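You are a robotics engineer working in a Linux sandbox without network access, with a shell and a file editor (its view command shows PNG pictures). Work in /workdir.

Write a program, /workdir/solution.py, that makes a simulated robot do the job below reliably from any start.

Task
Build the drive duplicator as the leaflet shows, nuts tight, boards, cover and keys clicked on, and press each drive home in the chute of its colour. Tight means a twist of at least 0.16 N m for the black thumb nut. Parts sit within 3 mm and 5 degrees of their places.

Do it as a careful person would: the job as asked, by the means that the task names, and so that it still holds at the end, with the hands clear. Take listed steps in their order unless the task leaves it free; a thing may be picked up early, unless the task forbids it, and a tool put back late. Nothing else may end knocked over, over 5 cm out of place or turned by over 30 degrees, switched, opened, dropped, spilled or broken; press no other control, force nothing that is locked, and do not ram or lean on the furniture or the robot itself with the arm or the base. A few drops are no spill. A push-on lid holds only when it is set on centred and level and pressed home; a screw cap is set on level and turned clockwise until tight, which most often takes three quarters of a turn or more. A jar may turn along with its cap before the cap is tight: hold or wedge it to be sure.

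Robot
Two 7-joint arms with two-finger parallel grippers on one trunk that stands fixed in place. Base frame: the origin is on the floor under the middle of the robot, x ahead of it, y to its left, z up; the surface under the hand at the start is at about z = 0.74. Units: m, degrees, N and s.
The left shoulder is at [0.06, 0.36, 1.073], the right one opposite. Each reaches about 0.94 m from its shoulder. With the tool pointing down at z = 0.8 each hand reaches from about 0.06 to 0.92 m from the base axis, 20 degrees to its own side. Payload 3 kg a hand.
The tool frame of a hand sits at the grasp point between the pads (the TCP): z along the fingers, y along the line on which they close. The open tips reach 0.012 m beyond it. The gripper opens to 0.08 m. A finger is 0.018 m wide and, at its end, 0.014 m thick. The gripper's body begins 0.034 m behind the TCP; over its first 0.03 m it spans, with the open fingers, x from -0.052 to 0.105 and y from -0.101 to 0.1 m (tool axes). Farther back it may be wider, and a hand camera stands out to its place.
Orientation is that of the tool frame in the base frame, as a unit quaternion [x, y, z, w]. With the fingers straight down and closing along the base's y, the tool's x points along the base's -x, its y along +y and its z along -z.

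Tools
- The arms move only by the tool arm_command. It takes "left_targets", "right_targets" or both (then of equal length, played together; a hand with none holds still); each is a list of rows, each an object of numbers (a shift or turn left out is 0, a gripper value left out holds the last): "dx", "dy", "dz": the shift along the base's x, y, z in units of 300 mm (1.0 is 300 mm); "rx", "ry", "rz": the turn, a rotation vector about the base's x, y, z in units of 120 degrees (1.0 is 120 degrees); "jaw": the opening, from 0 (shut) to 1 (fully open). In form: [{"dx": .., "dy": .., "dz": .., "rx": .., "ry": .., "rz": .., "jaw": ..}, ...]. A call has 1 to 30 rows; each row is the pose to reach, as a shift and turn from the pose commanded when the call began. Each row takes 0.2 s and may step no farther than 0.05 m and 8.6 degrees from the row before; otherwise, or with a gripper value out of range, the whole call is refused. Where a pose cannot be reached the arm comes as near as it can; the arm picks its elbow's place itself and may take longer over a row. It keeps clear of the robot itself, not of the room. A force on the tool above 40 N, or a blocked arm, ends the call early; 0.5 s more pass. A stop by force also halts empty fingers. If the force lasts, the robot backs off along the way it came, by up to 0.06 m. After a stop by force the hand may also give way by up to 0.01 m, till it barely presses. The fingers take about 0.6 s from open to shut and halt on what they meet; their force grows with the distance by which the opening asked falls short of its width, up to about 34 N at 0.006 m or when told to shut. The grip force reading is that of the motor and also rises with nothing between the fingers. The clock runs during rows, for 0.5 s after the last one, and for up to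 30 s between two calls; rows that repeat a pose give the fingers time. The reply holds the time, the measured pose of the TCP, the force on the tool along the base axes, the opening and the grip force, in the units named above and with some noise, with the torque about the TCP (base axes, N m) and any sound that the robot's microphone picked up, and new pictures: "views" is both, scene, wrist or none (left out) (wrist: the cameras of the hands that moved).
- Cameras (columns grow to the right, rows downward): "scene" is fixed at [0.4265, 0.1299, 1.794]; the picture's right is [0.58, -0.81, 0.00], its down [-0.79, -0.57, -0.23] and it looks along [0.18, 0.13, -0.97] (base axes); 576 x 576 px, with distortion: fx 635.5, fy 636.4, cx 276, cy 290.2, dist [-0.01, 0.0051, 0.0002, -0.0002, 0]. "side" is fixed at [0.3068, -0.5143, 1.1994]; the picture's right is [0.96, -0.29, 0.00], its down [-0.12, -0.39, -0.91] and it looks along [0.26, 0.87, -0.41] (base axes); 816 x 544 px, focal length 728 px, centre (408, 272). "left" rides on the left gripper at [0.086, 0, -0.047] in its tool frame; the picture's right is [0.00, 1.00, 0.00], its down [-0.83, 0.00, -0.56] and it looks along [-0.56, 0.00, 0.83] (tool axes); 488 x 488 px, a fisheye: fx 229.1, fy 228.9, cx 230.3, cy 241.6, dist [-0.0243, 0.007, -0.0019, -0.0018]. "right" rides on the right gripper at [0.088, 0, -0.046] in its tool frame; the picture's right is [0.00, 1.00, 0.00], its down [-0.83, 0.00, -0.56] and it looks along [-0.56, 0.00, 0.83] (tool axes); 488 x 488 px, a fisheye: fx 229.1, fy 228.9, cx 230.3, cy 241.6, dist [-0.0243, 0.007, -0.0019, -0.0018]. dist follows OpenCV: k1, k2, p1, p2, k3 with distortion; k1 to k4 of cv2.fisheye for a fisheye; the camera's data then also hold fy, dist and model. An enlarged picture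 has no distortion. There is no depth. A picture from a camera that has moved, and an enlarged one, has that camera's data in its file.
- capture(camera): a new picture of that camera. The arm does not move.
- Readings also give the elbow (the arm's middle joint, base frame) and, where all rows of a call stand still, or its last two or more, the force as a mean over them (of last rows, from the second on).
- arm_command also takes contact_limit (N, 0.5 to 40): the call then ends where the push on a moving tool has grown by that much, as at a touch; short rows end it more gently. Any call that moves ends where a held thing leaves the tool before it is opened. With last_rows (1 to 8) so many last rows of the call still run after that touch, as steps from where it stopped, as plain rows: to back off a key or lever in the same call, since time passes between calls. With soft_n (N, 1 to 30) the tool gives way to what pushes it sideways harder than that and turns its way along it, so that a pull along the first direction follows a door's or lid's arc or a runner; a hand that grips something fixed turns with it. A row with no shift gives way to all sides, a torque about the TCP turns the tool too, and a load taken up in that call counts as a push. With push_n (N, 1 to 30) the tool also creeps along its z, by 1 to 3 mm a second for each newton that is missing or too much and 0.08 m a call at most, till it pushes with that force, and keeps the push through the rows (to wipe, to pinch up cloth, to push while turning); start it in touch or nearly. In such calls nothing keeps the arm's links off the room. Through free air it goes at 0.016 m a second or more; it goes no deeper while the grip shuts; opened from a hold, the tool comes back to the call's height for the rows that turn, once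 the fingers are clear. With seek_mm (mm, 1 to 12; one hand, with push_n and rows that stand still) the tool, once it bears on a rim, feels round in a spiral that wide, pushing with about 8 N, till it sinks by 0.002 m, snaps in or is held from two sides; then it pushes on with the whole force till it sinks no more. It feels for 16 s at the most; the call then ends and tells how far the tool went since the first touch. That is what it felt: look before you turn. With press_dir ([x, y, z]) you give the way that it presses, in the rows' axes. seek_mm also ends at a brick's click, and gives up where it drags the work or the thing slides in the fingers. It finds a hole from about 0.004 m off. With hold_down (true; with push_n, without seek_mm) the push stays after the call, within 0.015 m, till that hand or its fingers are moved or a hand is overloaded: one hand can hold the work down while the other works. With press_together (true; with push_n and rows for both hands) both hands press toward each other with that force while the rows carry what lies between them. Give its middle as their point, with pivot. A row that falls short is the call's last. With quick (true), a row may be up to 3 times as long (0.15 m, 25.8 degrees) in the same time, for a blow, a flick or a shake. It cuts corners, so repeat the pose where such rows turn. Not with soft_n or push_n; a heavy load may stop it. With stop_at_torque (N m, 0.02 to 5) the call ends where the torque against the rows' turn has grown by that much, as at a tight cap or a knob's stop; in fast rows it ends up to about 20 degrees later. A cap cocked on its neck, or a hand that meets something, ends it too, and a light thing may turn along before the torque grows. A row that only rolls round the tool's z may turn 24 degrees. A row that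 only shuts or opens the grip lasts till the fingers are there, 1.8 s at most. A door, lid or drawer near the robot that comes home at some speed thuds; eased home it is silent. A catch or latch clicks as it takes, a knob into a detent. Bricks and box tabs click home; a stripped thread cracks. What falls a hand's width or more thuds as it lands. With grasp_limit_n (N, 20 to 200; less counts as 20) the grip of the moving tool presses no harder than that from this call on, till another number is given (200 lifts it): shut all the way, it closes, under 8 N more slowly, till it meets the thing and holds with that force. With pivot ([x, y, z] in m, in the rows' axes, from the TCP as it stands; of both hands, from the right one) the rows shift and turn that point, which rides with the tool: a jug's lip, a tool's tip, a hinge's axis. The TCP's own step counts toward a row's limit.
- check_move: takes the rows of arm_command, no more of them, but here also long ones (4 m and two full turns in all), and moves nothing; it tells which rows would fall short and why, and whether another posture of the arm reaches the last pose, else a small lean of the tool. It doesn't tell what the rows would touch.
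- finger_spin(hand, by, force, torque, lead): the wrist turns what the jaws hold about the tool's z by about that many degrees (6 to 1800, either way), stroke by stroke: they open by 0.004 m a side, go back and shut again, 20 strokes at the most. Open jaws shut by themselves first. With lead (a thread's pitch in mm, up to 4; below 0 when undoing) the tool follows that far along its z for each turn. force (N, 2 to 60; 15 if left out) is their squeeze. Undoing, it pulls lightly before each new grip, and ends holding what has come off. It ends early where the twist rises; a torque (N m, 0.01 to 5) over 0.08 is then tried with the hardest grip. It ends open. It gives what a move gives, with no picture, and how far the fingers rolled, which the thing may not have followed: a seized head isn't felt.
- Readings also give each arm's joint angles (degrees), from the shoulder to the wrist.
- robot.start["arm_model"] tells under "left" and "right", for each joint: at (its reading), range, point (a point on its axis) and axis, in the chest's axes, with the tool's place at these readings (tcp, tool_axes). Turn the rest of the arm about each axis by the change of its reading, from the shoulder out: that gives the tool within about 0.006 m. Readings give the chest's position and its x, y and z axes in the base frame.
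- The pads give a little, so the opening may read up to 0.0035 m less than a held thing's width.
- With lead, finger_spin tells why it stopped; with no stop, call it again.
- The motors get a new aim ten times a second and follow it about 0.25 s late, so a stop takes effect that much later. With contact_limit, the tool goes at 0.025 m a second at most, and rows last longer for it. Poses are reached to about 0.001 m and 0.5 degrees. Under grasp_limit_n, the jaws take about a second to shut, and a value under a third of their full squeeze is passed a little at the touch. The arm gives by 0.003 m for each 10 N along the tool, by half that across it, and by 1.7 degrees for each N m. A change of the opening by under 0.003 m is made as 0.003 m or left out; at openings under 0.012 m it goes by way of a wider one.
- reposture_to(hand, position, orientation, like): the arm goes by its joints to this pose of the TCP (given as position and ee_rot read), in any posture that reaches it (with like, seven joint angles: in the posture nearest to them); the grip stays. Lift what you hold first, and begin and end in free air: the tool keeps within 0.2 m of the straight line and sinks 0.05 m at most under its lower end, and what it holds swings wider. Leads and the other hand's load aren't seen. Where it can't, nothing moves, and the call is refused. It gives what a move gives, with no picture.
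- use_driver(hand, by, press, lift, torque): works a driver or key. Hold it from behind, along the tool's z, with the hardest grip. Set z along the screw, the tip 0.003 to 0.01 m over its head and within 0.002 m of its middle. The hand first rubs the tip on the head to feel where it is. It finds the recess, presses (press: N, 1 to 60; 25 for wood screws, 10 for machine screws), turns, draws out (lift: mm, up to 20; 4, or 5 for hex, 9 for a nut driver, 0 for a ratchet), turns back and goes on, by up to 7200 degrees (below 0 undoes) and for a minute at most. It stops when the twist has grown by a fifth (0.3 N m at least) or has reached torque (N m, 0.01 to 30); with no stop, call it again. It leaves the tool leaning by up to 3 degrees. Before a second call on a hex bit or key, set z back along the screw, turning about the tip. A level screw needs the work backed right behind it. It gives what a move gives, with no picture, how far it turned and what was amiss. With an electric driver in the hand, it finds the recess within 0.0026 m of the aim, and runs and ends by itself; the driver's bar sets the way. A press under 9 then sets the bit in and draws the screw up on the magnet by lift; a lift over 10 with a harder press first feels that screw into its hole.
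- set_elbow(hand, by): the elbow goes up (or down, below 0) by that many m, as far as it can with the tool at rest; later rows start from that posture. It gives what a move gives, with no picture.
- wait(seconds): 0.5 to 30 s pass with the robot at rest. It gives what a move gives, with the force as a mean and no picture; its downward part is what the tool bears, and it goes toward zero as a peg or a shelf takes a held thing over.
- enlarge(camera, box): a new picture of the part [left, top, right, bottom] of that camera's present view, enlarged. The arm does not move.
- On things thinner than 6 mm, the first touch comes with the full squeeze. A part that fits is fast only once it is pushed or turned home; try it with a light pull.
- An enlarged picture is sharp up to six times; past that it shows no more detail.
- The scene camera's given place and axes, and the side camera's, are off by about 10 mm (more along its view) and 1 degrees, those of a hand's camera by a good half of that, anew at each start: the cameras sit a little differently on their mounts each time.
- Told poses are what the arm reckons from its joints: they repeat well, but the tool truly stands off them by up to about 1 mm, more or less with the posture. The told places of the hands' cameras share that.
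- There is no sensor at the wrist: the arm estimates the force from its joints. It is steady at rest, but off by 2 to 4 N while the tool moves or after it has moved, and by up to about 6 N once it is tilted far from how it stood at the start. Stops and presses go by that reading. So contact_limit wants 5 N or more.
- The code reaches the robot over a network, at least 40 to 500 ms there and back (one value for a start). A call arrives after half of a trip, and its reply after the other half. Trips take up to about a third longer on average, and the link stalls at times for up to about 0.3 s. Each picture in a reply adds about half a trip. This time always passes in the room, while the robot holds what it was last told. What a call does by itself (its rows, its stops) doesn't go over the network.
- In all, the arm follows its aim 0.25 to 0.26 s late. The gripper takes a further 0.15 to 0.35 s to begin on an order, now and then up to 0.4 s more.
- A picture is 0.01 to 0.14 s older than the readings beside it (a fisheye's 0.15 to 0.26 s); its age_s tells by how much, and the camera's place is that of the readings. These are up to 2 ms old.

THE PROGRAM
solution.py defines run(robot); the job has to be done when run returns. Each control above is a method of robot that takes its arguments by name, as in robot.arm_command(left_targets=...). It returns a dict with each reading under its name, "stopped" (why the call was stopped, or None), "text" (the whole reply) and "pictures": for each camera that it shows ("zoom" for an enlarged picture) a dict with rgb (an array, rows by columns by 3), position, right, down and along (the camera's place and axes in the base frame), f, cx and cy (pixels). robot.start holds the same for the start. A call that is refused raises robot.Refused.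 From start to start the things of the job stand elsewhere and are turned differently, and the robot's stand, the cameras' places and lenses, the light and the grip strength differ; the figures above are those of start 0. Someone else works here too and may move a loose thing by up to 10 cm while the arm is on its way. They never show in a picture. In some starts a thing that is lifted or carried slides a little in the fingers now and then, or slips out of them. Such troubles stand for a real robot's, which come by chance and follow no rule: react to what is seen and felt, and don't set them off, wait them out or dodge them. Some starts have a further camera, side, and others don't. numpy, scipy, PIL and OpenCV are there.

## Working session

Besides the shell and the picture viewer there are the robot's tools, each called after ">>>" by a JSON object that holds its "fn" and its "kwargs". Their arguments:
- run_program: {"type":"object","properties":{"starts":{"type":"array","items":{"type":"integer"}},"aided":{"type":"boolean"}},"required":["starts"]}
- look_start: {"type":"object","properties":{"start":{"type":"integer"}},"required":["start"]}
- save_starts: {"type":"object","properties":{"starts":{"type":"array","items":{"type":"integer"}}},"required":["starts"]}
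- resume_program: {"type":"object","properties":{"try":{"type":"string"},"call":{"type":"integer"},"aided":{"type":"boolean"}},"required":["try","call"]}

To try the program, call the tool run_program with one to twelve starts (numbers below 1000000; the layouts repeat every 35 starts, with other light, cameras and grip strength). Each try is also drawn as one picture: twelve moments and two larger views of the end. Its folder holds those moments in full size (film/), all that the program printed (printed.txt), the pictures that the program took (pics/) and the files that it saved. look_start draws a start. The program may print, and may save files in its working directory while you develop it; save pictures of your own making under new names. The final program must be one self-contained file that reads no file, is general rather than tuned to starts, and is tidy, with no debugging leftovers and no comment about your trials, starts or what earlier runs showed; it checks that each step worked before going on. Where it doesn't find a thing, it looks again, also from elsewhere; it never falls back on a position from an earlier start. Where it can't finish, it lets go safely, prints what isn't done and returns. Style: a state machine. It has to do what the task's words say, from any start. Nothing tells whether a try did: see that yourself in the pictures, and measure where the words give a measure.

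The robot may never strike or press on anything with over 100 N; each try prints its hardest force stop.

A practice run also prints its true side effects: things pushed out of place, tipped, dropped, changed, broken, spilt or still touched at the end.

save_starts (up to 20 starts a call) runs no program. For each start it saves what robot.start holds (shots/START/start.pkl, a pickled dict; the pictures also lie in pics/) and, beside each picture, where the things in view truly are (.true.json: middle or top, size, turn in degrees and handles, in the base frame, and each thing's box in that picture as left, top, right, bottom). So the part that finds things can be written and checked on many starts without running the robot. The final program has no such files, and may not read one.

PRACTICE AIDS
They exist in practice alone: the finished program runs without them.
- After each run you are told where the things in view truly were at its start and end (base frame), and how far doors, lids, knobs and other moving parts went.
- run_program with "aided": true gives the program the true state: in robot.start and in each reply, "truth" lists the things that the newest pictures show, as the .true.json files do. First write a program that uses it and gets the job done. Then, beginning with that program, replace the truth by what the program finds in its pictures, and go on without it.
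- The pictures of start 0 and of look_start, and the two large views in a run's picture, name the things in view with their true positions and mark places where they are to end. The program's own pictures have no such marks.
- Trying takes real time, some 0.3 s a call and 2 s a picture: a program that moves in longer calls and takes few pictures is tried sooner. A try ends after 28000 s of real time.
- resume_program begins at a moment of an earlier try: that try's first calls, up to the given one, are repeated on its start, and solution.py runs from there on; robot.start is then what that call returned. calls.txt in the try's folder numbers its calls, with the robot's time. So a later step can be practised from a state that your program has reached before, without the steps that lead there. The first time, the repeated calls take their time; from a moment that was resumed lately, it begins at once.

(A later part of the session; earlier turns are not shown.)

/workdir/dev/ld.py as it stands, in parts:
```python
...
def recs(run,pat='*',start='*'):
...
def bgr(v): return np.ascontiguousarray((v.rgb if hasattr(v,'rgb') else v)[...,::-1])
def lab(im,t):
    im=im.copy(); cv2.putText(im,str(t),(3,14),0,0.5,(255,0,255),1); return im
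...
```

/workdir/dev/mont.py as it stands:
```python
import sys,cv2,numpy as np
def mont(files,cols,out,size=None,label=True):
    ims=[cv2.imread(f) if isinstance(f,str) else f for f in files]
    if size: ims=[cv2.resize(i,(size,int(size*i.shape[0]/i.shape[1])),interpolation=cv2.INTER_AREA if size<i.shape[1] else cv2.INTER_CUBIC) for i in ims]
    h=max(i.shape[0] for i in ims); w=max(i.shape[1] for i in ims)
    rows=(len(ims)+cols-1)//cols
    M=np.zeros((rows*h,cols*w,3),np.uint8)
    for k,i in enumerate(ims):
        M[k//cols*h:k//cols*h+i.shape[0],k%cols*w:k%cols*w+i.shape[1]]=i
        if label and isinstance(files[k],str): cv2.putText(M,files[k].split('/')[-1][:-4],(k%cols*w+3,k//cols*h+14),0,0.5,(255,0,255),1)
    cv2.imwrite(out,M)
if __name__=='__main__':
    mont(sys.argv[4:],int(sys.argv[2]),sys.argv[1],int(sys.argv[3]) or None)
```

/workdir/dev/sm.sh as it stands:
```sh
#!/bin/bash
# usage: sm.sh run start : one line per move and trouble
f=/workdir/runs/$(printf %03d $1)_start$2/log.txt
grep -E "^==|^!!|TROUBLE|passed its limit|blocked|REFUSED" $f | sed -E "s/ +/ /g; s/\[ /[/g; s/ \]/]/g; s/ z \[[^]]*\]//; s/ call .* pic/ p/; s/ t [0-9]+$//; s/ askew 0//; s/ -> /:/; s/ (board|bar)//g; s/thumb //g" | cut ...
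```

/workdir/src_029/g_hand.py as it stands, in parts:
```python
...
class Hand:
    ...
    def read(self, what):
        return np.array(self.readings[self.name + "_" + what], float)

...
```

>>> {"fn": "run_program", "kwargs": {"starts": [29,31,1,6], "aided": true}}

```text
start 29: the program ran to its end; ended at 323 s after 258 calls; force stops 0; side effects: none; picture: runs/031_start29/film.png
truly, at the start (base frame, m): duplicator base middle [0.6, 0.095, 0.759], turned -83.0 degrees; orange drive chute middle [0.747, 0.154, 0.766], turned -86.0 degrees; teal drive chute middle [0.814, 0.101, 0.766], turned -95.0 degrees; clamp bar middle [0.475, 0.43, 0.747], turned 68.0 degrees; clamp bar middle [0.793, 0.316, 0.747], turned -148.0 degrees; connector board middle [0.45, 0.174, 0.747], turned 141.0 degrees; target drive middle [0.778, -0.08, 0.817], turned -91.0 degrees; connector board middle [0.437, -0.081, 0.747], turned -84.0 degrees; source drive middle [0.83, -0.081, 0.817], turned -91.0 degrees; black thumb nut middle [0.518, -0.079, 0.746], turned -34.0 degrees; black thumb nut middle [0.705, -0.149, 0.746], turned 45.0 degrees; switch board middle [0.429, 0.319, 0.751], turned -5.0 degrees; display module middle [0.673, 0.331, 0.748], turned 89.0 degrees; switch cover middle [0.621, 0.324, 0.748], turned -87.0 degrees; white key cap middle [0.692, 0.261, 0.746], turned -96.0 degrees; red key cap middle [0.71, 0.325, 0.746], turned 104.0 degrees
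truly, at the end (base frame, m): duplicator base middle [0.6, 0.095, 0.759], turned -83.0 degrees; orange drive chute middle [0.605, 0.096, 0.776], turned -83.0 degrees; teal drive chute middle [0.649, 0.101, 0.776], turned 97.0 degrees; clamp bar middle [0.475, 0.43, 0.747], turned 68.0 degrees; clamp bar middle [0.793, 0.316, 0.747], turned -148.0 degrees; connector board middle [0.649, 0.101, 0.757], turned -83.0 degrees; target drive middle [0.605, 0.095, 0.832], turned -83.0 degrees; connector board middle [0.605, 0.095, 0.757], turned -83.0 degrees; source drive middle [0.649, 0.101, 0.832], turned -83.0 degrees; black thumb nut middle [0.518, -0.079, 0.746], turned -34.0 degrees; black thumb nut middle [0.705, -0.149, 0.746], turned 45.0 degrees; switch board middle [0.429, 0.319, 0.751], turned -5.0 degrees; display module middle [0.673, 0.331, 0.748], turned 89.0 degrees; switch cover middle [0.621, 0.324, 0.748], turned -87.0 degrees; white key cap middle [0.692, 0.261, 0.746], turned -96.0 degrees; red key cap middle [0.71, 0.325, 0.746], turned 104.0 degrees

start 31: the program ran to its end; ended at 1170 s after 799 calls; force stops 0; side effects: none; picture: runs/031_start31/film.png
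truly, at the start (base frame, m): duplicator base middle [0.537, 0.086, 0.759], turned 3.0 degrees; orange drive chute middle [0.798, 0.078, 0.766], turned 88.0 degrees; teal drive chute middle [0.87, 0.112, 0.766], turned -89.0 degrees; clamp bar middle [0.859, 0.274, 0.747], turned -42.0 degrees; clamp bar middle [0.937, 0.402, 0.747], turned -148.0 degrees; connector board middle [0.542, -0.043, 0.747], turned 8.0 degrees; target drive middle [0.815, -0.122, 0.817], turned -89.0 degrees; connector board middle [0.532, -0.113, 0.747], turned -32.0 degrees; source drive middle [0.867, -0.122, 0.817], turned -89.0 degrees; black thumb nut middle [0.645, -0.075, 0.746], turned -117.0 degrees; black thumb nut middle [0.696, -0.123, 0.746], turned 36.0 degrees; switch board middle [0.526, 0.351, 0.751], turned -160.0 degrees; display module middle [0.729, 0.168, 0.748], turned -92.0 degrees; switch cover middle [0.631, 0.268, 0.748], turned -10.0 degrees; white key cap middle [0.737, 0.1, 0.746], turned 70.0 degrees; red key cap middle [0.653, 0.205, 0.746], turned -103.0 degrees
truly, at the end (base frame, m): duplicator base middle [0.538, 0.085, 0.759], turned 3.0 degrees; orange drive chute middle [0.537, 0.09, 0.776], turned 3.0 degrees; teal drive chute middle [0.535, 0.134, 0.776], turned 2.0 degrees; clamp bar middle [0.859, 0.274, 0.747], turned -42.0 degrees; clamp bar middle [0.937, 0.402, 0.747], turned -148.0 degrees; connector board middle [0.537, 0.09, 0.757], turned 3.0 degrees; target drive middle [0.537, 0.09, 0.832], turned 3.0 degrees; connector board middle [0.535, 0.134, 0.757], turned 2.0 degrees; source drive middle [0.535, 0.134, 0.832], turned 2.0 degrees; black thumb nut middle [0.645, -0.075, 0.746], turned -117.0 degrees; black thumb nut middle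 [0.696, -0.123, 0.746], turned 36.0 degrees; switch board middle [0.526, 0.351, 0.751], turned -160.0 degrees; display module middle [0.729, 0.168, 0.748], turned -92.0 degrees; switch cover middle [0.631, 0.268, 0.748], turned -10.0 degrees; white key cap middle [0.737, 0.1, 0.746], turned 70.0 degrees; red key cap middle [0.653, 0.205, 0.746], turned -103.0 degrees

start 1: the program ran to its end; ended at 360 s after 247 calls; force stops 0; side effects: none; picture: runs/031_start1/film.png
truly, at the start (base frame, m): duplicator base middle [0.68, 0.134, 0.759], turned -92.0 degrees; orange drive chute middle [0.81, 0.105, 0.766], turned -92.0 degrees; teal drive chute middle [0.868, 0.083, 0.766], turned -89.0 degrees; clamp bar middle [0.775, 0.327, 0.747], turned 164.0 degrees; clamp bar middle [0.824, 0.479, 0.747], turned -25.0 degrees; connector board middle [0.518, -0.105, 0.747], turned 140.0 degrees; target drive middle [0.809, -0.122, 0.817], turned -73.0 degrees; connector board middle [0.524, 0.032, 0.747], turned -107.0 degrees; source drive middle [0.858, -0.107, 0.817], turned -73.0 degrees; black thumb nut middle [0.719, -0.058, 0.746], turned -22.0 degrees; black thumb nut middle [0.814, -0.241, 0.746], turned 39.0 degrees; switch board middle [0.535, 0.313, 0.751], turned -155.0 degrees; display module middle [0.64, 0.418, 0.748], turned -58.0 degrees; switch cover middle [0.527, 0.185, 0.748], turned -90.0 degrees; white key cap middle [0.821, 0.375, 0.746], turned 112.0 degrees; red key cap middle [0.704, 0.338, 0.746], turned -166.0 degrees
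truly, at the end (base frame, m): duplicator base middle [0.68, 0.134, 0.759], turned -92.0 degrees; orange drive chute middle [0.685, 0.134, 0.776], turned -92.0 degrees; teal drive chute middle [0.729, 0.132, 0.776], turned -92.0 degrees; clamp bar middle [0.775, 0.327, 0.747], turned 164.0 degrees; clamp bar middle [0.824, 0.479, 0.747], turned -25.0 degrees; connector board middle [0.729, 0.132, 0.757], turned -92.0 degrees; target drive middle [0.685, 0.134, 0.832], turned -91.0 degrees; connector board middle [0.685, 0.134, 0.757], turned -92.0 degrees; source drive middle [0.729, 0.132, 0.832], turned -92.0 degrees; black thumb nut middle [0.719, -0.058, 0.746], turned -22.0 degrees; black thumb nut middle [0.814, -0.241, 0.746], turned 39.0 degrees; switch board middle [0.535, 0.313, 0.751], turned -155.0 degrees; display module middle [0.64, 0.418, 0.748], turned -58.0 degrees; switch cover middle [0.527, 0.185, 0.748], turned -90.0 degrees; white key cap middle [0.821, 0.375, 0.746], turned 112.0 degrees; red key cap middle [0.704, 0.338, 0.746], turned -166.0 degrees

start 6: the program ran to its end; ended at 379 s after 285 calls; force stops 0; side effects: none; picture: runs/031_start6/film.png
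truly, at the start (base frame, m): duplicator base middle [0.591, 0.118, 0.759], turned -95.0 degrees; orange drive chute middle [0.727, 0.111, 0.766], turned -83.0 degrees; teal drive chute middle [0.81, 0.119, 0.766], turned -79.0 degrees; clamp bar middle [0.814, 0.363, 0.747], turned -174.0 degrees; clamp bar middle [0.705, 0.265, 0.747], turned -75.0 degrees; connector board middle [0.564, -0.118, 0.747], turned 61.0 degrees; target drive middle [0.742, -0.098, 0.817], turned -94.0 degrees; connector board middle [0.439, 0.091, 0.747], turned -44.0 degrees; source drive middle [0.793, -0.102, 0.817], turned -94.0 degrees; black thumb nut middle [0.461, 0.017, 0.746], turned -126.0 degrees; black thumb nut middle [0.664, -0.144, 0.746], turned 114.0 degrees; switch board middle [0.385, 0.37, 0.751], turned -1.0 degrees; display module middle [0.745, 0.325, 0.748], turned -94.0 degrees; switch cover middle [0.572, 0.325, 0.748], turned 93.0 degrees; white key cap middle [0.638, -0.074, 0.746], turned 5.0 degrees; red key cap middle [0.416, 0.254, 0.746], turned -48.0 degrees
truly, at the end (base frame, m): duplicator base middle [0.59, 0.118, 0.759], turned -95.0 degrees; orange drive chute middle [0.595, 0.118, 0.776], turned -95.0 degrees; teal drive chute middle [0.639, 0.114, 0.776], turned 85.0 degrees; clamp bar middle [0.814, 0.363, 0.747], turned -174.0 degrees; clamp bar middle [0.705, 0.265, 0.747], turned -75.0 degrees; connector board middle [0.639, 0.113, 0.757], turned -95.0 degrees; target drive middle [0.595, 0.117, 0.832], turned -95.0 degrees; connector board middle [0.595, 0.117, 0.757], turned -96.0 degrees; source drive middle [0.639, 0.113, 0.832], turned -95.0 degrees; black thumb nut middle [0.461, 0.017, 0.746], turned -126.0 degrees; black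 thumb nut middle [0.664, -0.144, 0.746], turned 114.0 degrees; switch board middle [0.385, 0.37, 0.751], turned -1.0 degrees; display module middle [0.745, 0.325, 0.748], turned -94.0 degrees; switch cover middle [0.572, 0.325, 0.748], turned 93.0 degrees; white key cap middle [0.638, -0.074, 0.746], turned 5.0 degrees; red key cap middle [0.416, 0.254, 0.746], turned -48.0 degrees
```

```bash
cd /workdir; for s in 29 1 6; do echo "--- $s"; grep -E "offset|touch|seek|TROUBLE|inspect" runs/031_start$s/log.txt | grep -A40 -m1 offset | cut -c1-150; done; echo; dev/sm.sh 31 31 150
```

```text
--- 29
!! offset [0.55 2.34 1.2 ]
  touch 37.19 true-est [-2.6 -0.4 -0.1] y-0.5 foot62.0 inB [ 0.4  3.  62. ] y-1.0
   #178 208.2 r arm_ {'push_n': 10, 'press_dir': [0, 0, -1], 'seek_mm': 4} [605.   98.2 898.2] F [ 1.2  0.2 -4.2] w26.1 g32 the right tool went since 
  seek -4.70 true-est [-2.4 -1.9 -0.2] y0.0 foot20.0 inB [-0.4  5.1 20. ] y0.0
  inspect 0.94 [-0.03  0.55  0.04  0.12  0.18 -0.04] true-est [-0.3 -0.6 -0.3] y0.1 foot19.0 inB [ 0.6  5.  19. ] y0.0
!! offset [0.55 2.34 1.2 ]
  touch 36.85 true-est [-2.7 -1.3  0.4] y0.6 foot62.0 inB [ 1.6 46.1 62. ] y0.0
   #233 285.4 r arm_ {'push_n': 10, 'press_dir': [0, 0, -1], 'seek_mm': 4} [650.7  98.1 899.2] F [ 1.3  1.7 -4.7] w26.1 g32 the right tool went since 
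  seek -5.35 true-est [-3.3 -1.   0.5] y0.0 foot20.0 inB [ 0.  49.4 20. ] y0.0
  inspect 0.88 [-0.07  0.57  0.17  0.18  0.01  0.2 ] true-est [-0.2  0.3 -0.1] y-0.2 foot19.0 inB [ 0.  49.4 19. ] y0.0
--- 1
!! offset [ 2.35  0.47 -1.2 ]
  touch 36.98 true-est [-0.3  2.5 -0.9] y1.3 foot61.0 inB [-2.2  4.9 61. ] y1.0
   #163 214.5 r arm_ {'push_n': 10, 'press_dir': [0, 0, -1], 'seek_mm': 4} [684.7 132.7 900.5] F [ 0.1  0.7 -4.9] w26.2 g33 the right tool went since 
  seek -3.72 true-est [-0.4  0.9 -1.2] y1.8 foot20.0 inB [-0.2  5.  20. ] y1.0
  inspect 0.78 [-0.66 -0.13  0.48  0.05  0.12 -0.42] true-est [1.  0.5 0.2] y1.5 foot19.0 inB [-0.2  5.  19. ] y1.0
!! offset [-2.39  0.23 -1.2 ]
  touch 37.94 true-est [-0.6 -3.1 -1. ] y1.6 foot62.0 inB [ 2.3 48.1 62. ] y2.0
   #221 316.5 r arm_ {'push_n': 10, 'press_dir': [0, 0, -1], 'seek_mm': 4} [730.7 131.  900.9] F [-1.1  0.3 -2. ] w26.2 g33 the right tool went since 
  seek -4.38 true-est [-0.6 -2.3 -0.6] y1.5 foot20.0 inB [-0.7 50.  20. ] y0.0
  inspect 0.89 [ 0.3   0.19  0.04  0.04 -0.03 -0.18] true-est [0.6 0.4 0.2] y0.1 foot19.0 inB [ 0.3 49.  19. ] y0.0
--- 6
!! offset [-1.13 -2.12 -1.2 ]
  touch 37.45 true-est [ 1.4 -1.3  0.5] y1.2 foot62.0 inB [ 0.4 52.2 62. ] y1.0
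   #212 268.1 r arm_ {'push_n': 10, 'press_dir': [0, 0, -1], 'seek_mm': 4} [640.2 114.8 897.7] F [-0.7 -1.2 -2.8] w26.2 g37 the right tool went since 
  seek -4.74 true-est [ 1.9 -2.1  0.7] y0.9 foot20.0 inB [-0.4 50.2 20. ] y0.0
  inspect 0.78 [-0.13 -0.28  0.99 -0.21  0.15  0.17] true-est [ 0.4 -0.7 -0.5] y0.1 foot19.0 inB [ 0.7 49.2 19. ] y0.0
!! offset [2.12 1.13 1.2 ]
  touch 35.45 true-est [-1.7  1.6  0.3] y-1.1 foot60.0 inB [-1.4  4.9 60. ] y-1.0
   #261 342.3 r arm_ {'push_n': 10, 'press_dir': [0, 0, -1], 'seek_mm': 4} [595.9 119.1 897.3] F [ 0.7 -1.1 -3.9] w26.2 g37 the right tool went since 
  seek -4.97 true-est [-1.3  0.5  0.7] y-1.8 foot20.0 inB [-0.5  6.  20. ] y-1.0
  inspect 0.72 [ 0.07 -0.48  0.39  0.   -0.04  0.07] true-est [ 0.8 -0.5  0.3] y0.3 foot19.0 inB [ 0.6  5.1 19. ] y0.0

!! wall 0.540 clutter 6069
== connector:front connector right cost 1.12 w 26.00 at [2. 0. 15.] p 0
== connector:rear connector left cost 1.53 w 26.00 at [0. 0. 14.] p 16
== orange chute:orange chute left cost 0.60 w 35.00 at [0. 0. 48.] p 27
== teal chute:teal chute left cost 4.48 w 4.00 at [53. 3. 50.] p 43
== orange drive:orange drive right cost 0.51 w 26.00 at [0. 0. 138.] p 57
!! offset [0.68 2.3 -1.2]
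== teal drive:teal drive right cost 19.65 w 26.00 at [3. 0. 140.] askew 10 p 63
!! offset [-2.37 -0.38 -1.2]
!! offset [-2.37 -0.38 -1.2]
!! offset [-2.37 -0.38 -1.2]
!! TROUBLE in insert : the teal drive did not go into its place
!! after recover: [('source drive', [526, 133, 930], 1.0, 9), ('source drive', [513, 120, 1032], 1.0, 9), ('source drive', [431, -81, 1057], 1.0, 5), 
== teal drive:teal drive left cost 2.79 w 26.00 at [0. 0. 138.] p 116
!! TROUBLE in sight : the teal drive is not where it was
!! face teal drive lead -0.40 pics 0 err [-179]
!! after recover: [('source drive', [390, -187, 813], 45.0, 0)] missing []
== teal drive:teal drive left cost 2.79 w 26.00 at [0. 0. 138.] p 137
!! offset [-2.37 -0.38 -1.2]
!! offset [-2.37 -0.38 -1.2]
!! offset [-2.37 -0.38 -1.2]
!! TROUBLE in insert : the teal drive did not go into its place
!! examine white key [737. 98.] 182:True white key z1.1 t0 y-2 true [(0, 70.0, 6)] 33s
!! after recover: [('source drive', [551, 134, 936], -176.0, 5), ('source drive', [623, 146, 1002], 160.0, 7), ('source drive', [524, 69, 1002], 140.0
== teal drive:teal drive left cost 2.79 w 26.00 at [0. 0. 138.] p 187
!! offset [-2.37 -0.38 -1.2]
!! offset [-2.37 -0.38 -1.2]
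!! offset [-2.37 -0.38 -1.2]
!! TROUBLE in insert : the teal drive did not go into its place
!! after recover: [('source drive', [509, 128, 1037], -177.0, 13), ('source drive', [545, 106, 999], -20.0, 21), ('source drive', [446, 31, 999], -40.
== teal drive:teal drive left cost 3.92 w 26.00 at [-4. 0. 140.] p 242
!! TROUBLE in sight : the teal drive is not where it was
!! face teal drive lead 0.00 pics 3 err [0]
!! after recover: [('source drive', [341, -163, 813], -178.0, 0)] missing []
== teal drive:teal drive left cost 3.86 w 26.00 at [-4. 0. 140.] p 266
!! offset [-2.37 -0.38 -1.2]
!! offset [-2.37 -0.38 -1.2]
```

```bash
cd /workdir; grep -A200 "== teal drive" runs/031_start31/log.txt | grep -vE "repo " | grep -E "offset|touch|seek|TROUBLE|align|down|sight|==|face" | cut -c1-330 | head -42
```

```text
== teal drive -> teal drive right cost 19.65 w 26.00 at [  3.   0. 140.] z [-0.26  0.   -0.97] askew 10 call 201 pic 63 t 260
  sight 0.96 0.55 true-est [-1.1  0.5  0.6] y0.5 foot4.0
  align 0.83 0.71 [ 1.73 -0.17 -0.37 -0.37 -0.47  0.07] true-est [ 1.  -0.9 -3.4] y0.1 foot78.0 base true-est [ 0.3 -1.3  0.6] y0.1 foot0.0
!! offset [-2.37 -0.38 -1.2 ]
  touch 41.13 true-est [ 3.2 -0.1 -3.1] y1.3 foot62.0 inB [ 2.6 49.9 62. ] y1.0
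   #227 343.8 r arm_ {'push_n': 10, 'press_dir': [0, 0, -1], 'seek_mm': 4} [544.  133.3 940.4] F [2.  4.1 0.6] w26.1 g38 the right tool went since the first touch: [0.0016, -0.0032, -0.0033]
  seek 37.67 true-est [ 8.7 -0.  -8.6] y1.9 foot53.0 inB [10.5 47.5 53. ] y1.0
  align 0.90 0.77 [ 2.140e+00  1.000e-02 -4.550e+00 -4.800e-01 -1.263e+01 -6.000e-02] true-est [ -8.3  -2.  -14. ] y0.0 foot62.0 base true-est [ 1.  -1.1  2.1] y0.1 foot0.0
  align 0.91 0.61 [  2.14   0.39  -4.71  -1.1  -13.59  -0.63] true-est [-11.2  -3.4 -11.7] y0.0 foot54.0 base true-est [ 0.6 -0.6 -0.5] y1.1 foot0.0
  align 0.94 0.61 [  2.16   0.6   -4.57  -2.03 -12.83  -1.45] true-est [-10.   -4.2 -12.8] y-0.5 foot55.0 base true-est [ 0.2 -1.1  0.7] y-0.0 foot0.0
  align 0.94 0.62 [  2.22   0.88  -4.42  -3.16 -12.23  -2.32] true-est [ -8.8  -6.2 -12.2] y-1.4 foot55.0 base true-est [ 0.4 -1.2  0.7] y0.0 foot0.0
!! offset [-2.37 -0.38 -1.2 ]
  touch 43.88 true-est [ -6.1  -5.9 -12.6] y0.1 foot55.0 inB [-7.6 46.5 55. ] y0.0
   #259 392.1 r arm_ {'push_n': 10, 'press_dir': [0, 0, -1], 'seek_mm': 4} [536.9 147.  938.2] F [ 3.1 -0.9  1.6] w26.1 g38 the right tool went since the first touch: [-0.0029, 0.0105, -0.0034]
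  seek 39.49 true-est [ -7.3  -5.9 -12.2] y-0.1 foot51.0 inB [-10.1  55.6  51. ] y0.0
  align 0.88 0.66 [  2.06   0.96  -4.44  -4.33 -11.18  -2.71] true-est [ -8.9  -8.4 -12.3] y-1.1 foot57.0 base true-est [ 0.9 -1.3  0.2] y0.1 foot0.0
  align 0.87 0.60 [  2.09   1.08  -4.41  -4.98 -11.03  -3.18] true-est [ -9.   -8.7 -12.2] y-1.4 foot57.0 base true-est [ 1.  -0.3 -0.2] y0.8 foot0.0
  align 0.89 0.67 [  2.09   1.02  -4.51  -5.11 -11.59  -3.32] true-est [ -8.9  -7.8 -12.4] y-0.9 foot57.0 base true-est [ 0.9 -1.3  0.1] y0.5 foot0.0
  align 0.90 0.60 [  2.05   1.03  -4.66  -5.81 -11.87  -4.09] true-est [-10.1  -8.2 -12.3] y-1.1 foot57.0 base true-est [ 0.2 -0.4  0.9] y0.3 foot0.0
!! offset [-2.37 -0.38 -1.2 ]
  touch 46.24 true-est [ -7.1  -7.7 -13.8] y-0.7 foot56.0 inB [-7.6 45.5 56. ] y-1.0
   #290 438.3 r arm_ {'push_n': 10, 'press_dir': [0, 0, -1], 'seek_mm': 4} [538.1 142.3 939.8] F [ 2.3  0.3 -5.6] w26.5 g38 the right tool went since the first touch: [-0.0027, 0.0057, -0.0046] STOP: stopped in row 2 (right hand): it sank and bears again, or is held from two sides; the com
  seek 41.46 true-est [ -7.2  -8.8 -13. ] y-0.5 foot52.0 inB [-9.3 52.6 52. ] y-1.0
!! TROUBLE in insert : the teal drive did not go into its place
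  down 0.88 [  3.18   1.06  -4.55  -5.79 -11.52  -3.22] true-est [  0.5 -12.9 -14. ] y-1.6 foot7.0 inB [-163.2 -248.8    7. ] y41.0
== teal drive -> teal drive left cost 2.79 w 26.00 at [  0.   0. 138.] z [ 0.  0. -1.] askew 0 call 338 pic 116 t 527
  sight 0.36 0.08 true-est [ -2.  -38.4  -2.6] y-2.2 foot0.0
!! TROUBLE in sight : the teal drive is not where it was
!! face teal drive lead -0.40 pics 0 err [-179]
== teal drive -> teal drive left cost 2.79 w 26.00 at [  0.   0. 138.] z [ 0.  0. -1.] askew 0 call 379 pic 137 t 559
  sight 0.77 0.84 true-est [ 0.  -2.6 -1.5] y-179.6 foot0.0
  align 0.74 0.85 [ 2.16  1.02 -0.46  0.12  0.58  0.12] true-est [ 3.1 -0.4 -1.3] y179.9 foot82.0 base true-est [ 0.  -0.6 -0.3] y0.4 foot0.0
  align 0.73 0.85 [ 2.62  0.76 -0.1   0.1   1.01 -0.14] true-est [ 4.  -0.1 -2.1] y-179.8 foot65.0 base true-est [ 0.1 -0.3 -0.5] y0.6 foot0.0
!! offset [-2.37 -0.38 -1.2 ]
  touch 37.02 true-est [ 6.7  0.7 -2.9] y-178.6 foot59.0 inB [ 7.6 49.7 59. ] y-179.0
   #414 606.5 l arm_ {'push_n': 10, 'press_dir': [0, 0, -1], 'seek_mm': 4} [540.6 130.5 937. ] F [-0.2 -0.5  0.5] w26.1 g38 the left tool went since the first touch: [-0.0004, -0.0038, -0.0027]
  seek 34.30 true-est [10.4  1.1 -5.2] y-178.6 foot54.0 inB [11.5 47.5 54. ] y-180.0
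  align 0.77 0.81 [ 2.1   1.01 -0.66  0.16 -2.44  0.08] true-est [ 3.9 -0.7 -7. ] y-179.5 foot65.0 base true-est [ 0.1 -0.2  0.6] y0.2 foot0.0
  align 0.74 0.81 [ 2.39  0.67 -0.42 -0.12 -2.12  0.1 ] true-est [ 4.7 -0.5 -2.8] y-179.8 foot64.0 base true-est [ 0.1 -0.   0.8] y0.2 foot0.0
!! offset [-2.37 -0.38 -1.2 ]
  touch 39.14 true-est [ 6.5  0.1 -2.8] y-178.6 foot60.0 inB [ 6.6 48.7 60. ] y-179.0
   #435 642.6 l arm_ {'push_n': 10, 'press_dir': [0, 0, -1], 'seek_mm': 4} [537.2 132.5 935.8] F [ 2.4  0.9 -1.3] w26.1 g38 the left tool went since the first touch: [-0.0035, -0.0016, -0.0046]
```

```bash
cd /workdir && cat src/h_find.py | sed -n 1,215p
```

```text
# ---------------------------------------------------------------- searching the table for a shape

BINS, RIM_POINTS = 12, 56


def clear_of_hand(view, uv):
    """Which of these pixels show the table, not the hand."""
    if view.mask is None:
        view.mask = np.ones(view.rgb.shape[:2], np.uint8)
        for shape, T, _ in view.screens:
            corners = apply(inv(view.T) @ T, shape.solids[0].corners)
            lines = np.linspace(corners[:, None], corners[None], 9).reshape(-1, 3)
            seen = view.pixels(lines[lines[:, 2] > 0.2 * np.linalg.norm(lines, axis=1)])
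            if len(seen) and (shape is FINGER or not view.model):
                cv2.fillConvexPoly(view.mask, cv2.convexHull(seen.astype(np.int32)), 0)
        view.mask = cv2.erode(view.mask, np.ones((9, 9), np.uint8), borderValue=0)
    return sample(view.mask, uv) * view.inside(uv) > 0


def edge_maps(views, height, low, high, cell):
    """For each direction, how clearly an edge crosses each cell of a level plane, and where that plane is seen."""
    x, y = (np.arange(a, b, cell) for a, b in zip(low, high))
    maps, seen = np.zeros((BINS, len(x), len(y)), np.float32), np.zeros((len(x), len(y)), bool)
    for view in views:
        rim = np.array([(u, v) for u in (0, 0.5, 1) for v in (0, 0.5, 1)]) * view.size
        rays = view.rays(rim)
        rays[:, 2] = np.minimum(rays[:, 2], -0.1)
        ends = (view.T[:3, 3] + rays * (height - view.T[2, 3]) / rays[:, 2:])[:, :2]
        (i0, j0), (i1, j1) = (np.clip((f(ends, 0) - low) / cell, 0, seen.shape).astype(int) for f in (np.min, np.max))
        if min(i1 - i0, j1 - j0) < 8:
            continue
        uv = np.float32(view.project(np.stack(np.broadcast_arrays(x[i0:i1, None], y[j0:j1], height), -1)))
        valid = cv2.erode(clear_of_hand(view, uv).astype(np.uint8), np.ones((3, 3), np.uint8)) > 0
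        blur = 0.5 * cell * view.f[0] / (view.T[2, 3] - height)
        flat = sample(smoothed(view, 0.7 if blur < 1 else 1.4 if blur < 2 else 2.8), uv)
        edges = directions(flat, 0.014) * valid[..., None]
        clearness = total(edges * edges) + 1e-9
        for k, angle in enumerate(np.arange(BINS) * 2 * np.pi / BINS):
            along = np.maximum(0, edges @ np.float32([-math.cos(angle), math.sin(angle)]))
            np.maximum(maps[k, i0:i1, j0:j1], along * along * along / clearness, out=maps[k, i0:i1, j0:j1])
        seen[i0:i1, j0:j1] |= valid
    return maps, seen


def template(kind, yaw, eye):
    """The places and directions of a kind's edges in the level plane of its top, as seen from the direction eye.

    Of a part that stands upright, only the rims of its top count."""
    shape, R = kind.shape, rot_z(yaw)
    index = np.flatnonzero((shape.a[:, 2] - shape.b[:, 2] > 0.9) & (np.abs(shape.point[:, 2] - kind.top) < 4 * MM))
    points = shape.point[index] + shape.b[index] * shape.radius[index, None]
    if kind in LIES:
        index, points = shape.visible(eye @ R)
    some = np.linspace(0, len(index) - 1, RIM_POINTS).astype(int)
    flat = np.column_stack([np.eye(2), -eye[:2] / eye[2]]) @ R
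    x, y = flat @ shape.along[index[some]].T
    return (points[some] - kind.top * UP) @ flat.T, np.round(np.arctan2(x, -y) * BINS / np.pi).astype(int) % BINS


def candidates(views, kind, foot, low, high, count):
    """The likeliest poses of a kind within the corners low and high. For a lie, the views have to look one way."""
    eye, halves = (-views[0].T[:3, 2], 2) if kind in LIES else (UP, 1)
    radius = np.linalg.norm(template(kind, 0, eye)[0], axis=1).max()
    cell = 0.65 * MM + radius / 60
    yaws = [0] if kind.round else np.linspace(0, 180 * halves, halves * round(2 * radius / cell), endpoint=False)
    templates = [template(kind, yaw, eye) for yaw in yaws]
    edge = math.ceil(max(np.abs(points).max() for points, _ in templates) / cell) + 1
    low = np.asarray(low) - edge * cell
    maps, seen = edge_maps(views, foot + kind.top, low, np.asarray(high) + edge * cell, cell)
    crowd = cv2.blur(maps.mean(0), (9, 9))
    for edges in maps:
        edges[:] = np.where(seen, cv2.GaussianBlur(edges, (0, 0), 0.7) - crowd, 0.15) / RIM_POINTS
    n, m = np.array(seen.shape) - 2 * edge
    best, turn = np.full((n, m), -1.0, np.float32), np.zeros((n, m))
    for yaw, (points, bins) in zip(yaws, templates):
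        score = np.zeros((n, m), np.float32)
        for k, (i, j) in zip(bins, edge + np.round(points / cell).astype(int)):
            score += maps[k][i:i + n, j:j + m]
        turn[score > best] = yaw
        best = np.maximum(best, score)
    peaks = np.argwhere((best >= cv2.dilate(best, np.ones((9, 9), np.uint8))) & (best > 0.2))
    peaks = peaks[np.argsort(-best[tuple(peaks.T)])[:count]]
    return [pose((*(low + (p + edge) * cell), foot), rot_z(turn[tuple(p)])) for p in peaks]


def colours(view, kind, paint, T):
    """The tones of a patch of paint, or None where the view doesn't show it."""
    eye = apply(inv(T), view.T[:3, 3])
    uv = view.project(apply(T, paint.points))
    shown = clear_of_hand(view, uv) & (unit(eye - paint.points)[:, 2] > 0.2)
    shown &= ~kind.shape.hides(paint.points, eye, -0.8 * MM)
    return tones(sample(view.rgb, uv[None, shown]))[0] - view.grey if shown.mean() > 0.5 else None


def likeness(views, kind, T):
    """How well a kind's colours agree with the pictures, from 0 to 1. The best view counts, since others may glare."""
    matches = []
    for paint in kind.paints:
        found = [tones for tones in (colours(view, kind, paint, T) for view in views) if tones is not None]
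        if found:
            matches.append(max(map(paint.agreement, found)))
    return np.mean(matches) if matches else 0.0


def showing(views, shape, T):
    """Those of the views that show some of the shape."""
    points = apply(T, np.vstack([shape.corners, shape.middle]))
    return [view for view in views if view.inside(view.project(points)).any()]


def alike(kind, A, B, distance=4 * MM, angle=6):
    """Whether two poses are about the same for a thing of this kind."""
    return np.linalg.norm(A[:3, 3] - B[:3, 3]) < distance and (
        kind.round or min(angle_between(A @ place(yaw=turn), B) for turn in kind.turns) < angle)


def grounded(shape, T):
    """The pose T, set upright on the table. A drive may stand a little higher, in its rack."""
    return pose((*T[:2, 3], TABLE + 2 * MM * (shape is DRIVE)), rot_z(yaw_of(T)))


def appraise(sets, kind, T):
    """How well the sets of pictures, each taken from one place, bear out a kind near the pose T; and its pose."""
    shape, fits, T = kind.shape, [], grounded(kind.shape, T)
    spread = (3, 3, 1.5, 1, 1, 3) if shape is DRIVE else (3, 3, 0.7, 0.3, 0.3, 3)
    poses = [T @ place(yaw=yaw) for yaw in (range(-6, 7, 2) if kind in LIES else [0])]
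    for views in sorted(sets, key=lambda views: np.linalg.norm(views[0].T[:3, 3] - T[:3, 3]))[:3]:
        views = showing(views, shape, T)
        if any(clear_of_hand(view, view.project(apply(T, [kind.top * UP])))[0] for view in views):
            rough = sweep(views, shape, poses, lattice(np.eye(3)[:2], 4, 1), count=2)
            found, support = best_fit(views, shape, rough, spread, (1.5, 1.0, 0.7))
            fits.append((support * likeness(views, kind, found) ** 0.7, found))
    if not fits:
        return 0.0, T
    fits.sort(key=lambda found: -found[0])
    return np.mean([score for score, _ in fits[:2]]), fits[0][1]


def search(sets, kinds, low, high, count=6):
    """Sightings (score, kind, pose) of these kinds, which have one shape, between the corners low and high."""
    shape, sightings, tried = kinds[0].shape, [], []
    everywhere, lying = [view for views in sets for view in views], kinds[0] in LIES
    for views in [[view] for view in everywhere] if lying else sets:
        below, reach = views[0].T[:2, 3], 0.85 * (views[0].T[2, 3] - TABLE)
        ends = np.vstack([view.on_plane(view.size * np.array([(0, 0), (0, 1), (1, 0), (1, 1)]), TABLE) for view in views])
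        near = np.max([low, below - reach, ends[:, :2].min(0)], 0)
        far = np.min([high, below + reach, ends[:, :2].max(0)], 0)
        if np.any(far - near < 0.02):
            continue
        for T in candidates(views, kinds[0], TABLE + 4 * MM * (shape is DRIVE), near, far, 2 if lying else count):
            if any(alike(kinds[0], T, other, 2 * MM, 2) for other in tried):
                continue
            tried.append(T)
            for kind in kinds:
                for turned in [T @ place(yaw=yaw) for yaw in (HALF if len(kind.turns) == 1 else (0,))]:
                    if likeness(showing(everywhere, shape, T), kind, turned) > 0.3:
                        score, found = appraise(sets, kind, turned)
                        sightings += [(score, kind, found)] * int(score > 0.3)
    return sightings


def locate(sets, kind, spot):
    """The score and the pose of a kind near spot, in sets of close pictures from several sides.

    The part may have come to rest on something else, level or leaning."""
    shape, views, pivot = kind.shape, sum(sets, []), pose(kind.shape.middle)
    starts, found = [], []
    for own in sets[:2]:
        for foot in TABLE + np.array([0, 12 * MM]):
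            for T in candidates(own, kind, foot, spot - 0.025, spot + 0.025, 1):
                sight = own[0].T[:3, 3] - T[:3, 3]
                starts += [shifted(T @ place(yaw=yaw), rise * MM * sight / sight[2]) for rise in (0, 4, 8)
                           for yaw in (HALF if len(kind.turns) == 1 else [0])]
    leans = [pivot @ pose(R=turn(angle)) @ inv(pivot) for turn in (rot_x, rot_y) for angle in (-18, -11, -5, 5, 11, 18)]
    for tilts, loose, doubt in (([np.eye(4)], 0.3, 0), (leans, 10, 0.08)):
        for T in sweep(views, shape, [T @ tilt for T in starts for tilt in tilts], lattice(np.eye(3)[:2], 4, 1), count=4):
            T, _ = fit(views, shape, T, (5, 5, 5, loose, loose, 5), (3, 2, 1.5, 1, 0.7))
            support = np.mean([fit(own, shape, T, (0.7, 0.7, 0.7, 0.3, 0.3, 0.7), (1, 0.5))[1] for own in sets])
            sunk = apply(T, shape.skin)[:, 2].min() < TABLE - 2.5 * MM
            found.append((support * likeness(views, kind, T) ** 0.7 - doubt - 0.2 * sunk, T))
    return max(found + [(0.0, None)], key=lambda fitted: fitted[0])


def label_lead(views, drive, others):
    """By how much the face that should bear a drive's label is lighter than its back, which is black."""
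    lights = []
    for side in (-1, 1):
        own = np.array([(x, 13 * side, z) for x in (-42, -38, 38, 42) for z in range(90, 138, 4)]) * MM
        points, found = apply(drive.T, own), []
        for view in views:
            uv, eye = view.project(points), view.T[:3, 3]
            shown = clear_of_hand(view, uv) & (side * unit(apply(inv(drive.T), eye) - own)[:, 1] > 0.2)
            for other in others:
                shown &= ~other.kind.shape.hides(apply(inv(other.T), points), apply(inv(other.T), eye), 3 * MM)
            found += list((tones(sample(view.rgb, uv[None]))[0] - view.grey)[shown, 0])
        lights.append(np.median(found) if len(found) > 8 else -1.05)
    return lights[0] - lights[1]


def overlap(kind, T, other, at):
    """Whether two things at these poses would stand in each other."""
    return any(np.mean(box_room(apply(inv(B) @ A, a.skin), b.low, b.high) < 0) > 0.3
               for a, A, b, B in ((kind.shape, T, other.shape, at), (other.shape, at, kind.shape, T)))


def choose(sightings, wanted, taken=()):
    """The best sightings, as many of each part as the list wanted names. Small things give way to large ones."""
    wanted, chosen = list(wanted), []
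    for _, kind, T in sorted(sightings, key=lambda s: -s[0] - 2 * np.ptp(s[1].part.shape.corners, axis=0).max()):
        if kind.part in wanted and not any(overlap(kind, T, other.kind, other.T) for other in chosen + list(taken)):
            wanted.remove(kind.part)
            chosen.append(Thing(kind, T))
    return chosen
```

```bash
cd /workdir && cat dev/show.py; ls runs/031_start31/ | grep -E "^p(1[0-4][0-9])" | tr '\n' ' '; for f in runs/02[2368]_start*/log.txt; do grep -A60 -E "^== (teal|orange) drive -> (teal|orange)" $f | grep -E "^  touch" | awk '{printf "%s ", $2}'; echo -n "| "; done
```

```text
exec(open('/workdir/dev/ld.py').read())
run,start=sys.argv[1:3]; size=int(sys.argv[3]); ims=[]
for n in sys.argv[4:]:
    f=glob.glob(f'/workdir/runs/{int(run):03d}_start{start}/p{int(n):03d}_*.pkl')[0]; r=pickle.load(open(f,'rb'))
    ims.append(lab(cv2.resize(bgr(cv2.imdecode(r['pic']['rgb'],1)),(size,size),interpolation=cv2.INTER_AREA),f'{n} {r["tag"]}'))
k=max(1,1200//size); ims+=[ims[0]*0]*(-len(ims)%k if len(ims)>k else 0)
cv2.imwrite('/workdir/v/a.png',np.vstack([np.hstack(ims[i:i+k]) for i in range(0,len(ims),k)]))
p100_recover.pkl p101_recover.pkl p102_recover.pkl p103_recover.pkl p104_recover.pkl p105_recover.pkl p106_recover.pkl p107_recover.pkl p108_recover.pkl p109_recover.pkl p110_recover.pkl p111_recover.pkl p112_recover.pkl p113_recover.pkl p114_set_down.pkl p115_set_down.pkl p116_sight.pkl p117_recover.pkl p118_recover.pkl p119_recover.pkl p120_recover.pkl p121_recover.pkl p122_recover.pkl p123_recover.pkl p124_recover.pkl p125_recover.pkl p126_recover.pkl p127_recover.pkl p128_recover.pkl p129_recover.pkl p130_recover.pkl p131_recover.pkl p132_recover.pkl p133_recover.pkl p134_recover.pkl p135_recover.pkl p136_recover.pkl p137_sight.pkl p138_align.pkl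 p139_align.pkl p140_align.pkl p141_align.pkl p142_align.pkl p143_align.pkl p144_align.pkl p145_align.pkl p146_align.pkl p147_align.pkl p148_align.pkl p149_align.pkl -1.76 -1.59 | 36.01 -1.54 16.97 3.91 | | | | | | -1.50 -2.00 | -1.15 39.33 40.20 34.92 -1.50 | | -2.08 -2.02 | -2.60 35.63 -1.46 | | | 37.38 35.77 32.07 -2.31 | -2.20 33.67 -1.40 | -1.41 -1.43 | -2.38 36.54 -2.02 | -1.89 -1.76 | -1.74 -3.00 | -1.97 -1.42 | -2.15 -2.04 | -1.89 33.20 35.38 34.31 35.71 -1.96 | | -2.39 -0.40 | -1.62 -1.95 | -2.18 -1.91 | | 
```

```bash
cd /workdir && ls runs/031_start31/ | grep -E "^p(06[3-9]|07[0-9])" | tr '\n' ' '; cat > dev/t64.py <<'E'
exec(open('/workdir/dev/ld.py').read())
R={r['n']:r for r in recs(31,'*',31) if r['n'] in (66,67,70,71,117,127,138,139)}
ims=[lab(cv2.resize(bgr(R[n]['v']),(400,400),interpolation=cv2.INTER_AREA),n) for n in sorted(R)]
cv2.imwrite('/workdir/v/a.png',np.vstack([np.hstack(ims[:4]),np.hstack(ims[4:])]))
E
python3 dev/t64.py
```

```text
p063_sight.pkl p064_pick.pkl p065_pick.pkl p066_align.pkl p067_align.pkl p068_align.pkl p069_align.pkl p070_align.pkl p071_align.pkl p072_align.pkl p073_align.pkl p074_align.pkl p075_align.pkl p076_align.pkl p077_align.pkl p078_align.pkl p079_align.pkl 
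```

View /workdir/v/a.png

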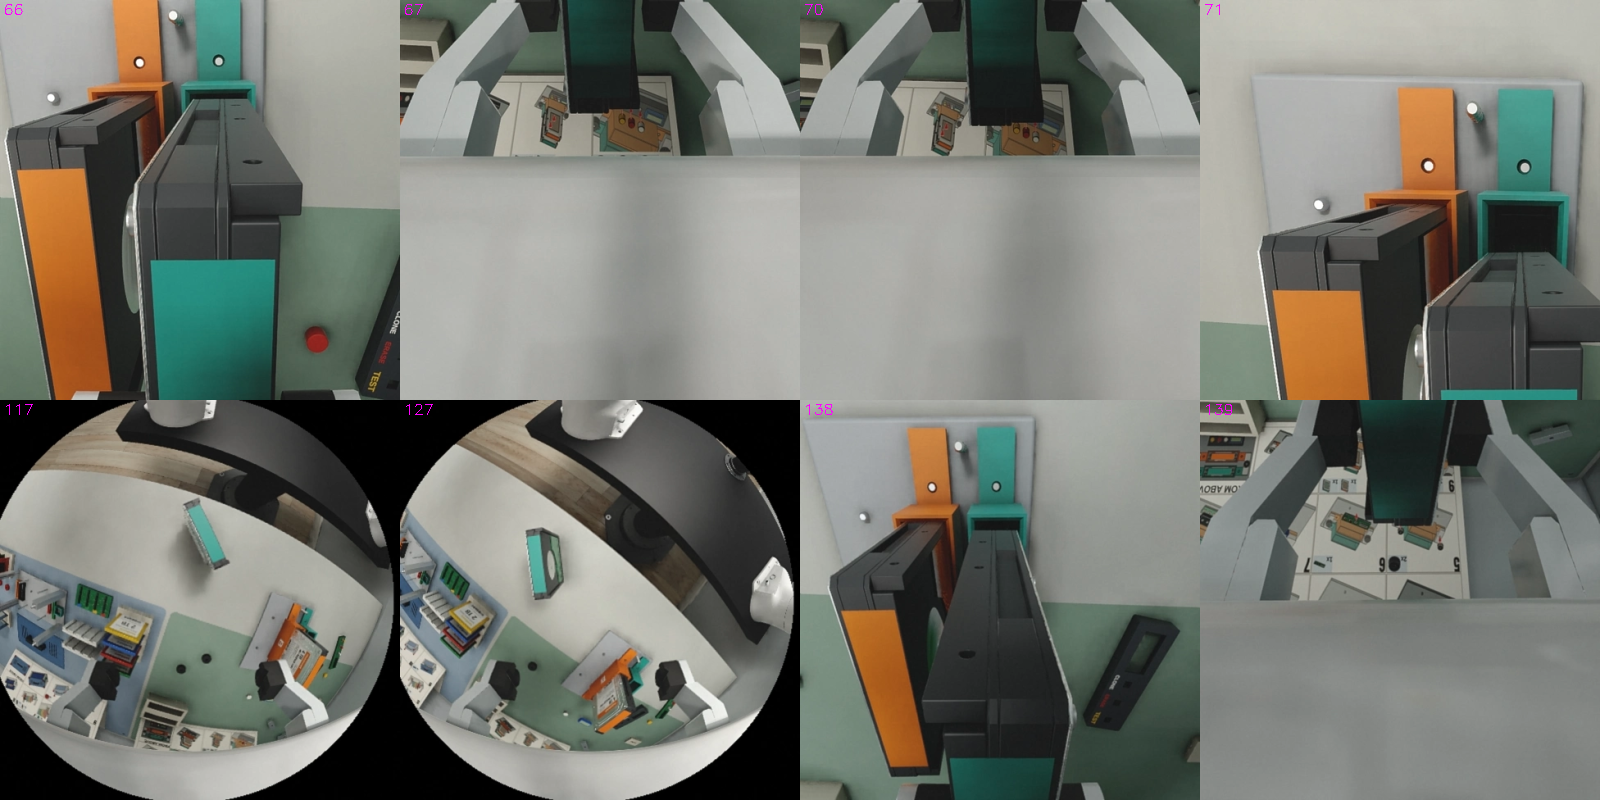

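```bash
cd /workdir && for f in runs/02[02368]_start*/log.txt; do awk -v f=$(echo $f | cut -c6-16) '/^==/{on=($0~/drive -> (teal|orange)/); if(on){z=$0; sub(/.* z /,"",z); sub(/call.*/,"",z); printf "\n%s %s %s %s:", f, $2, $7, z}} on&&/^  touch/&&$2>8{s=$0; sub(/.*inB/,"",s); printf "%s;", s}' $f; done | sed -E 's/ +/ /g' | grep -v ':$'; for f in runs/02[02368]_start*/log.txt; do grep -E "^== .*drive -> (teal|orange)" $f | sed -E 's/.* z \[//; s/\].*//' | awk '{printf "%.2f\n", $1}'; done | sort | uniq -c | tr '\n' ';'
```

```text
020_start6/ teal right [ 0. 0. -1.] askew 0 : [ 1.8 48.3 59. ] y0.0;
022_start11 orange right [ 0. 0. -1.] askew 0 : [ 0.6 5.1 59. ] y0.0;
022_start11 teal left [-0.17 0. -0.98] askew 0 : [ 3.7 49.5 30. ] y0.0;
023_start15 teal right [-0.17 0. -0.98] askew 0 : [-5.5 49.9 61. ] y-179.0; [-5. 50.8 62. ] y-179.0; [-4.6 49.4 56. ] y-180.0;
023_start22 teal right [-0.17 0. -0.98] askew 0 : [-0.1 48.4 60. ] y1.0;
026_start16 orange left [ 0. 0. -1.] askew 0 : [ 7.4 4.2 58. ] y179.0; [ 9.6 3.5 56. ] y179.0; [12.4 5. 53. ] y178.0;
026_start18 teal right [-0.17 0. -0.98] askew 0 : [ 2. 48. 61.] y0.0;
026_start21 teal left [ 0. 0. -1.] askew 0 : [ 0.2 49.6 60. ] y0.0;
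028_start29 teal right [-0.34 0. -0.94] askew 0 : [ 2. 49.1 59. ] y1.0; [ 2. 49.1 62. ] y1.0; [ 2. 49.1 61. ] y1.0;
028_start29 teal left [ 0. 0. -1.] askew 0 : [ 1.1 50.2 60. ] y0.0;
      9 -0.17;      2 -0.26;      2 -0.34;      2 -0.50;      2 -0.64;     28 0.00;      4 0.17;      1 0.34;      1 0.50;      1 0.64;
```

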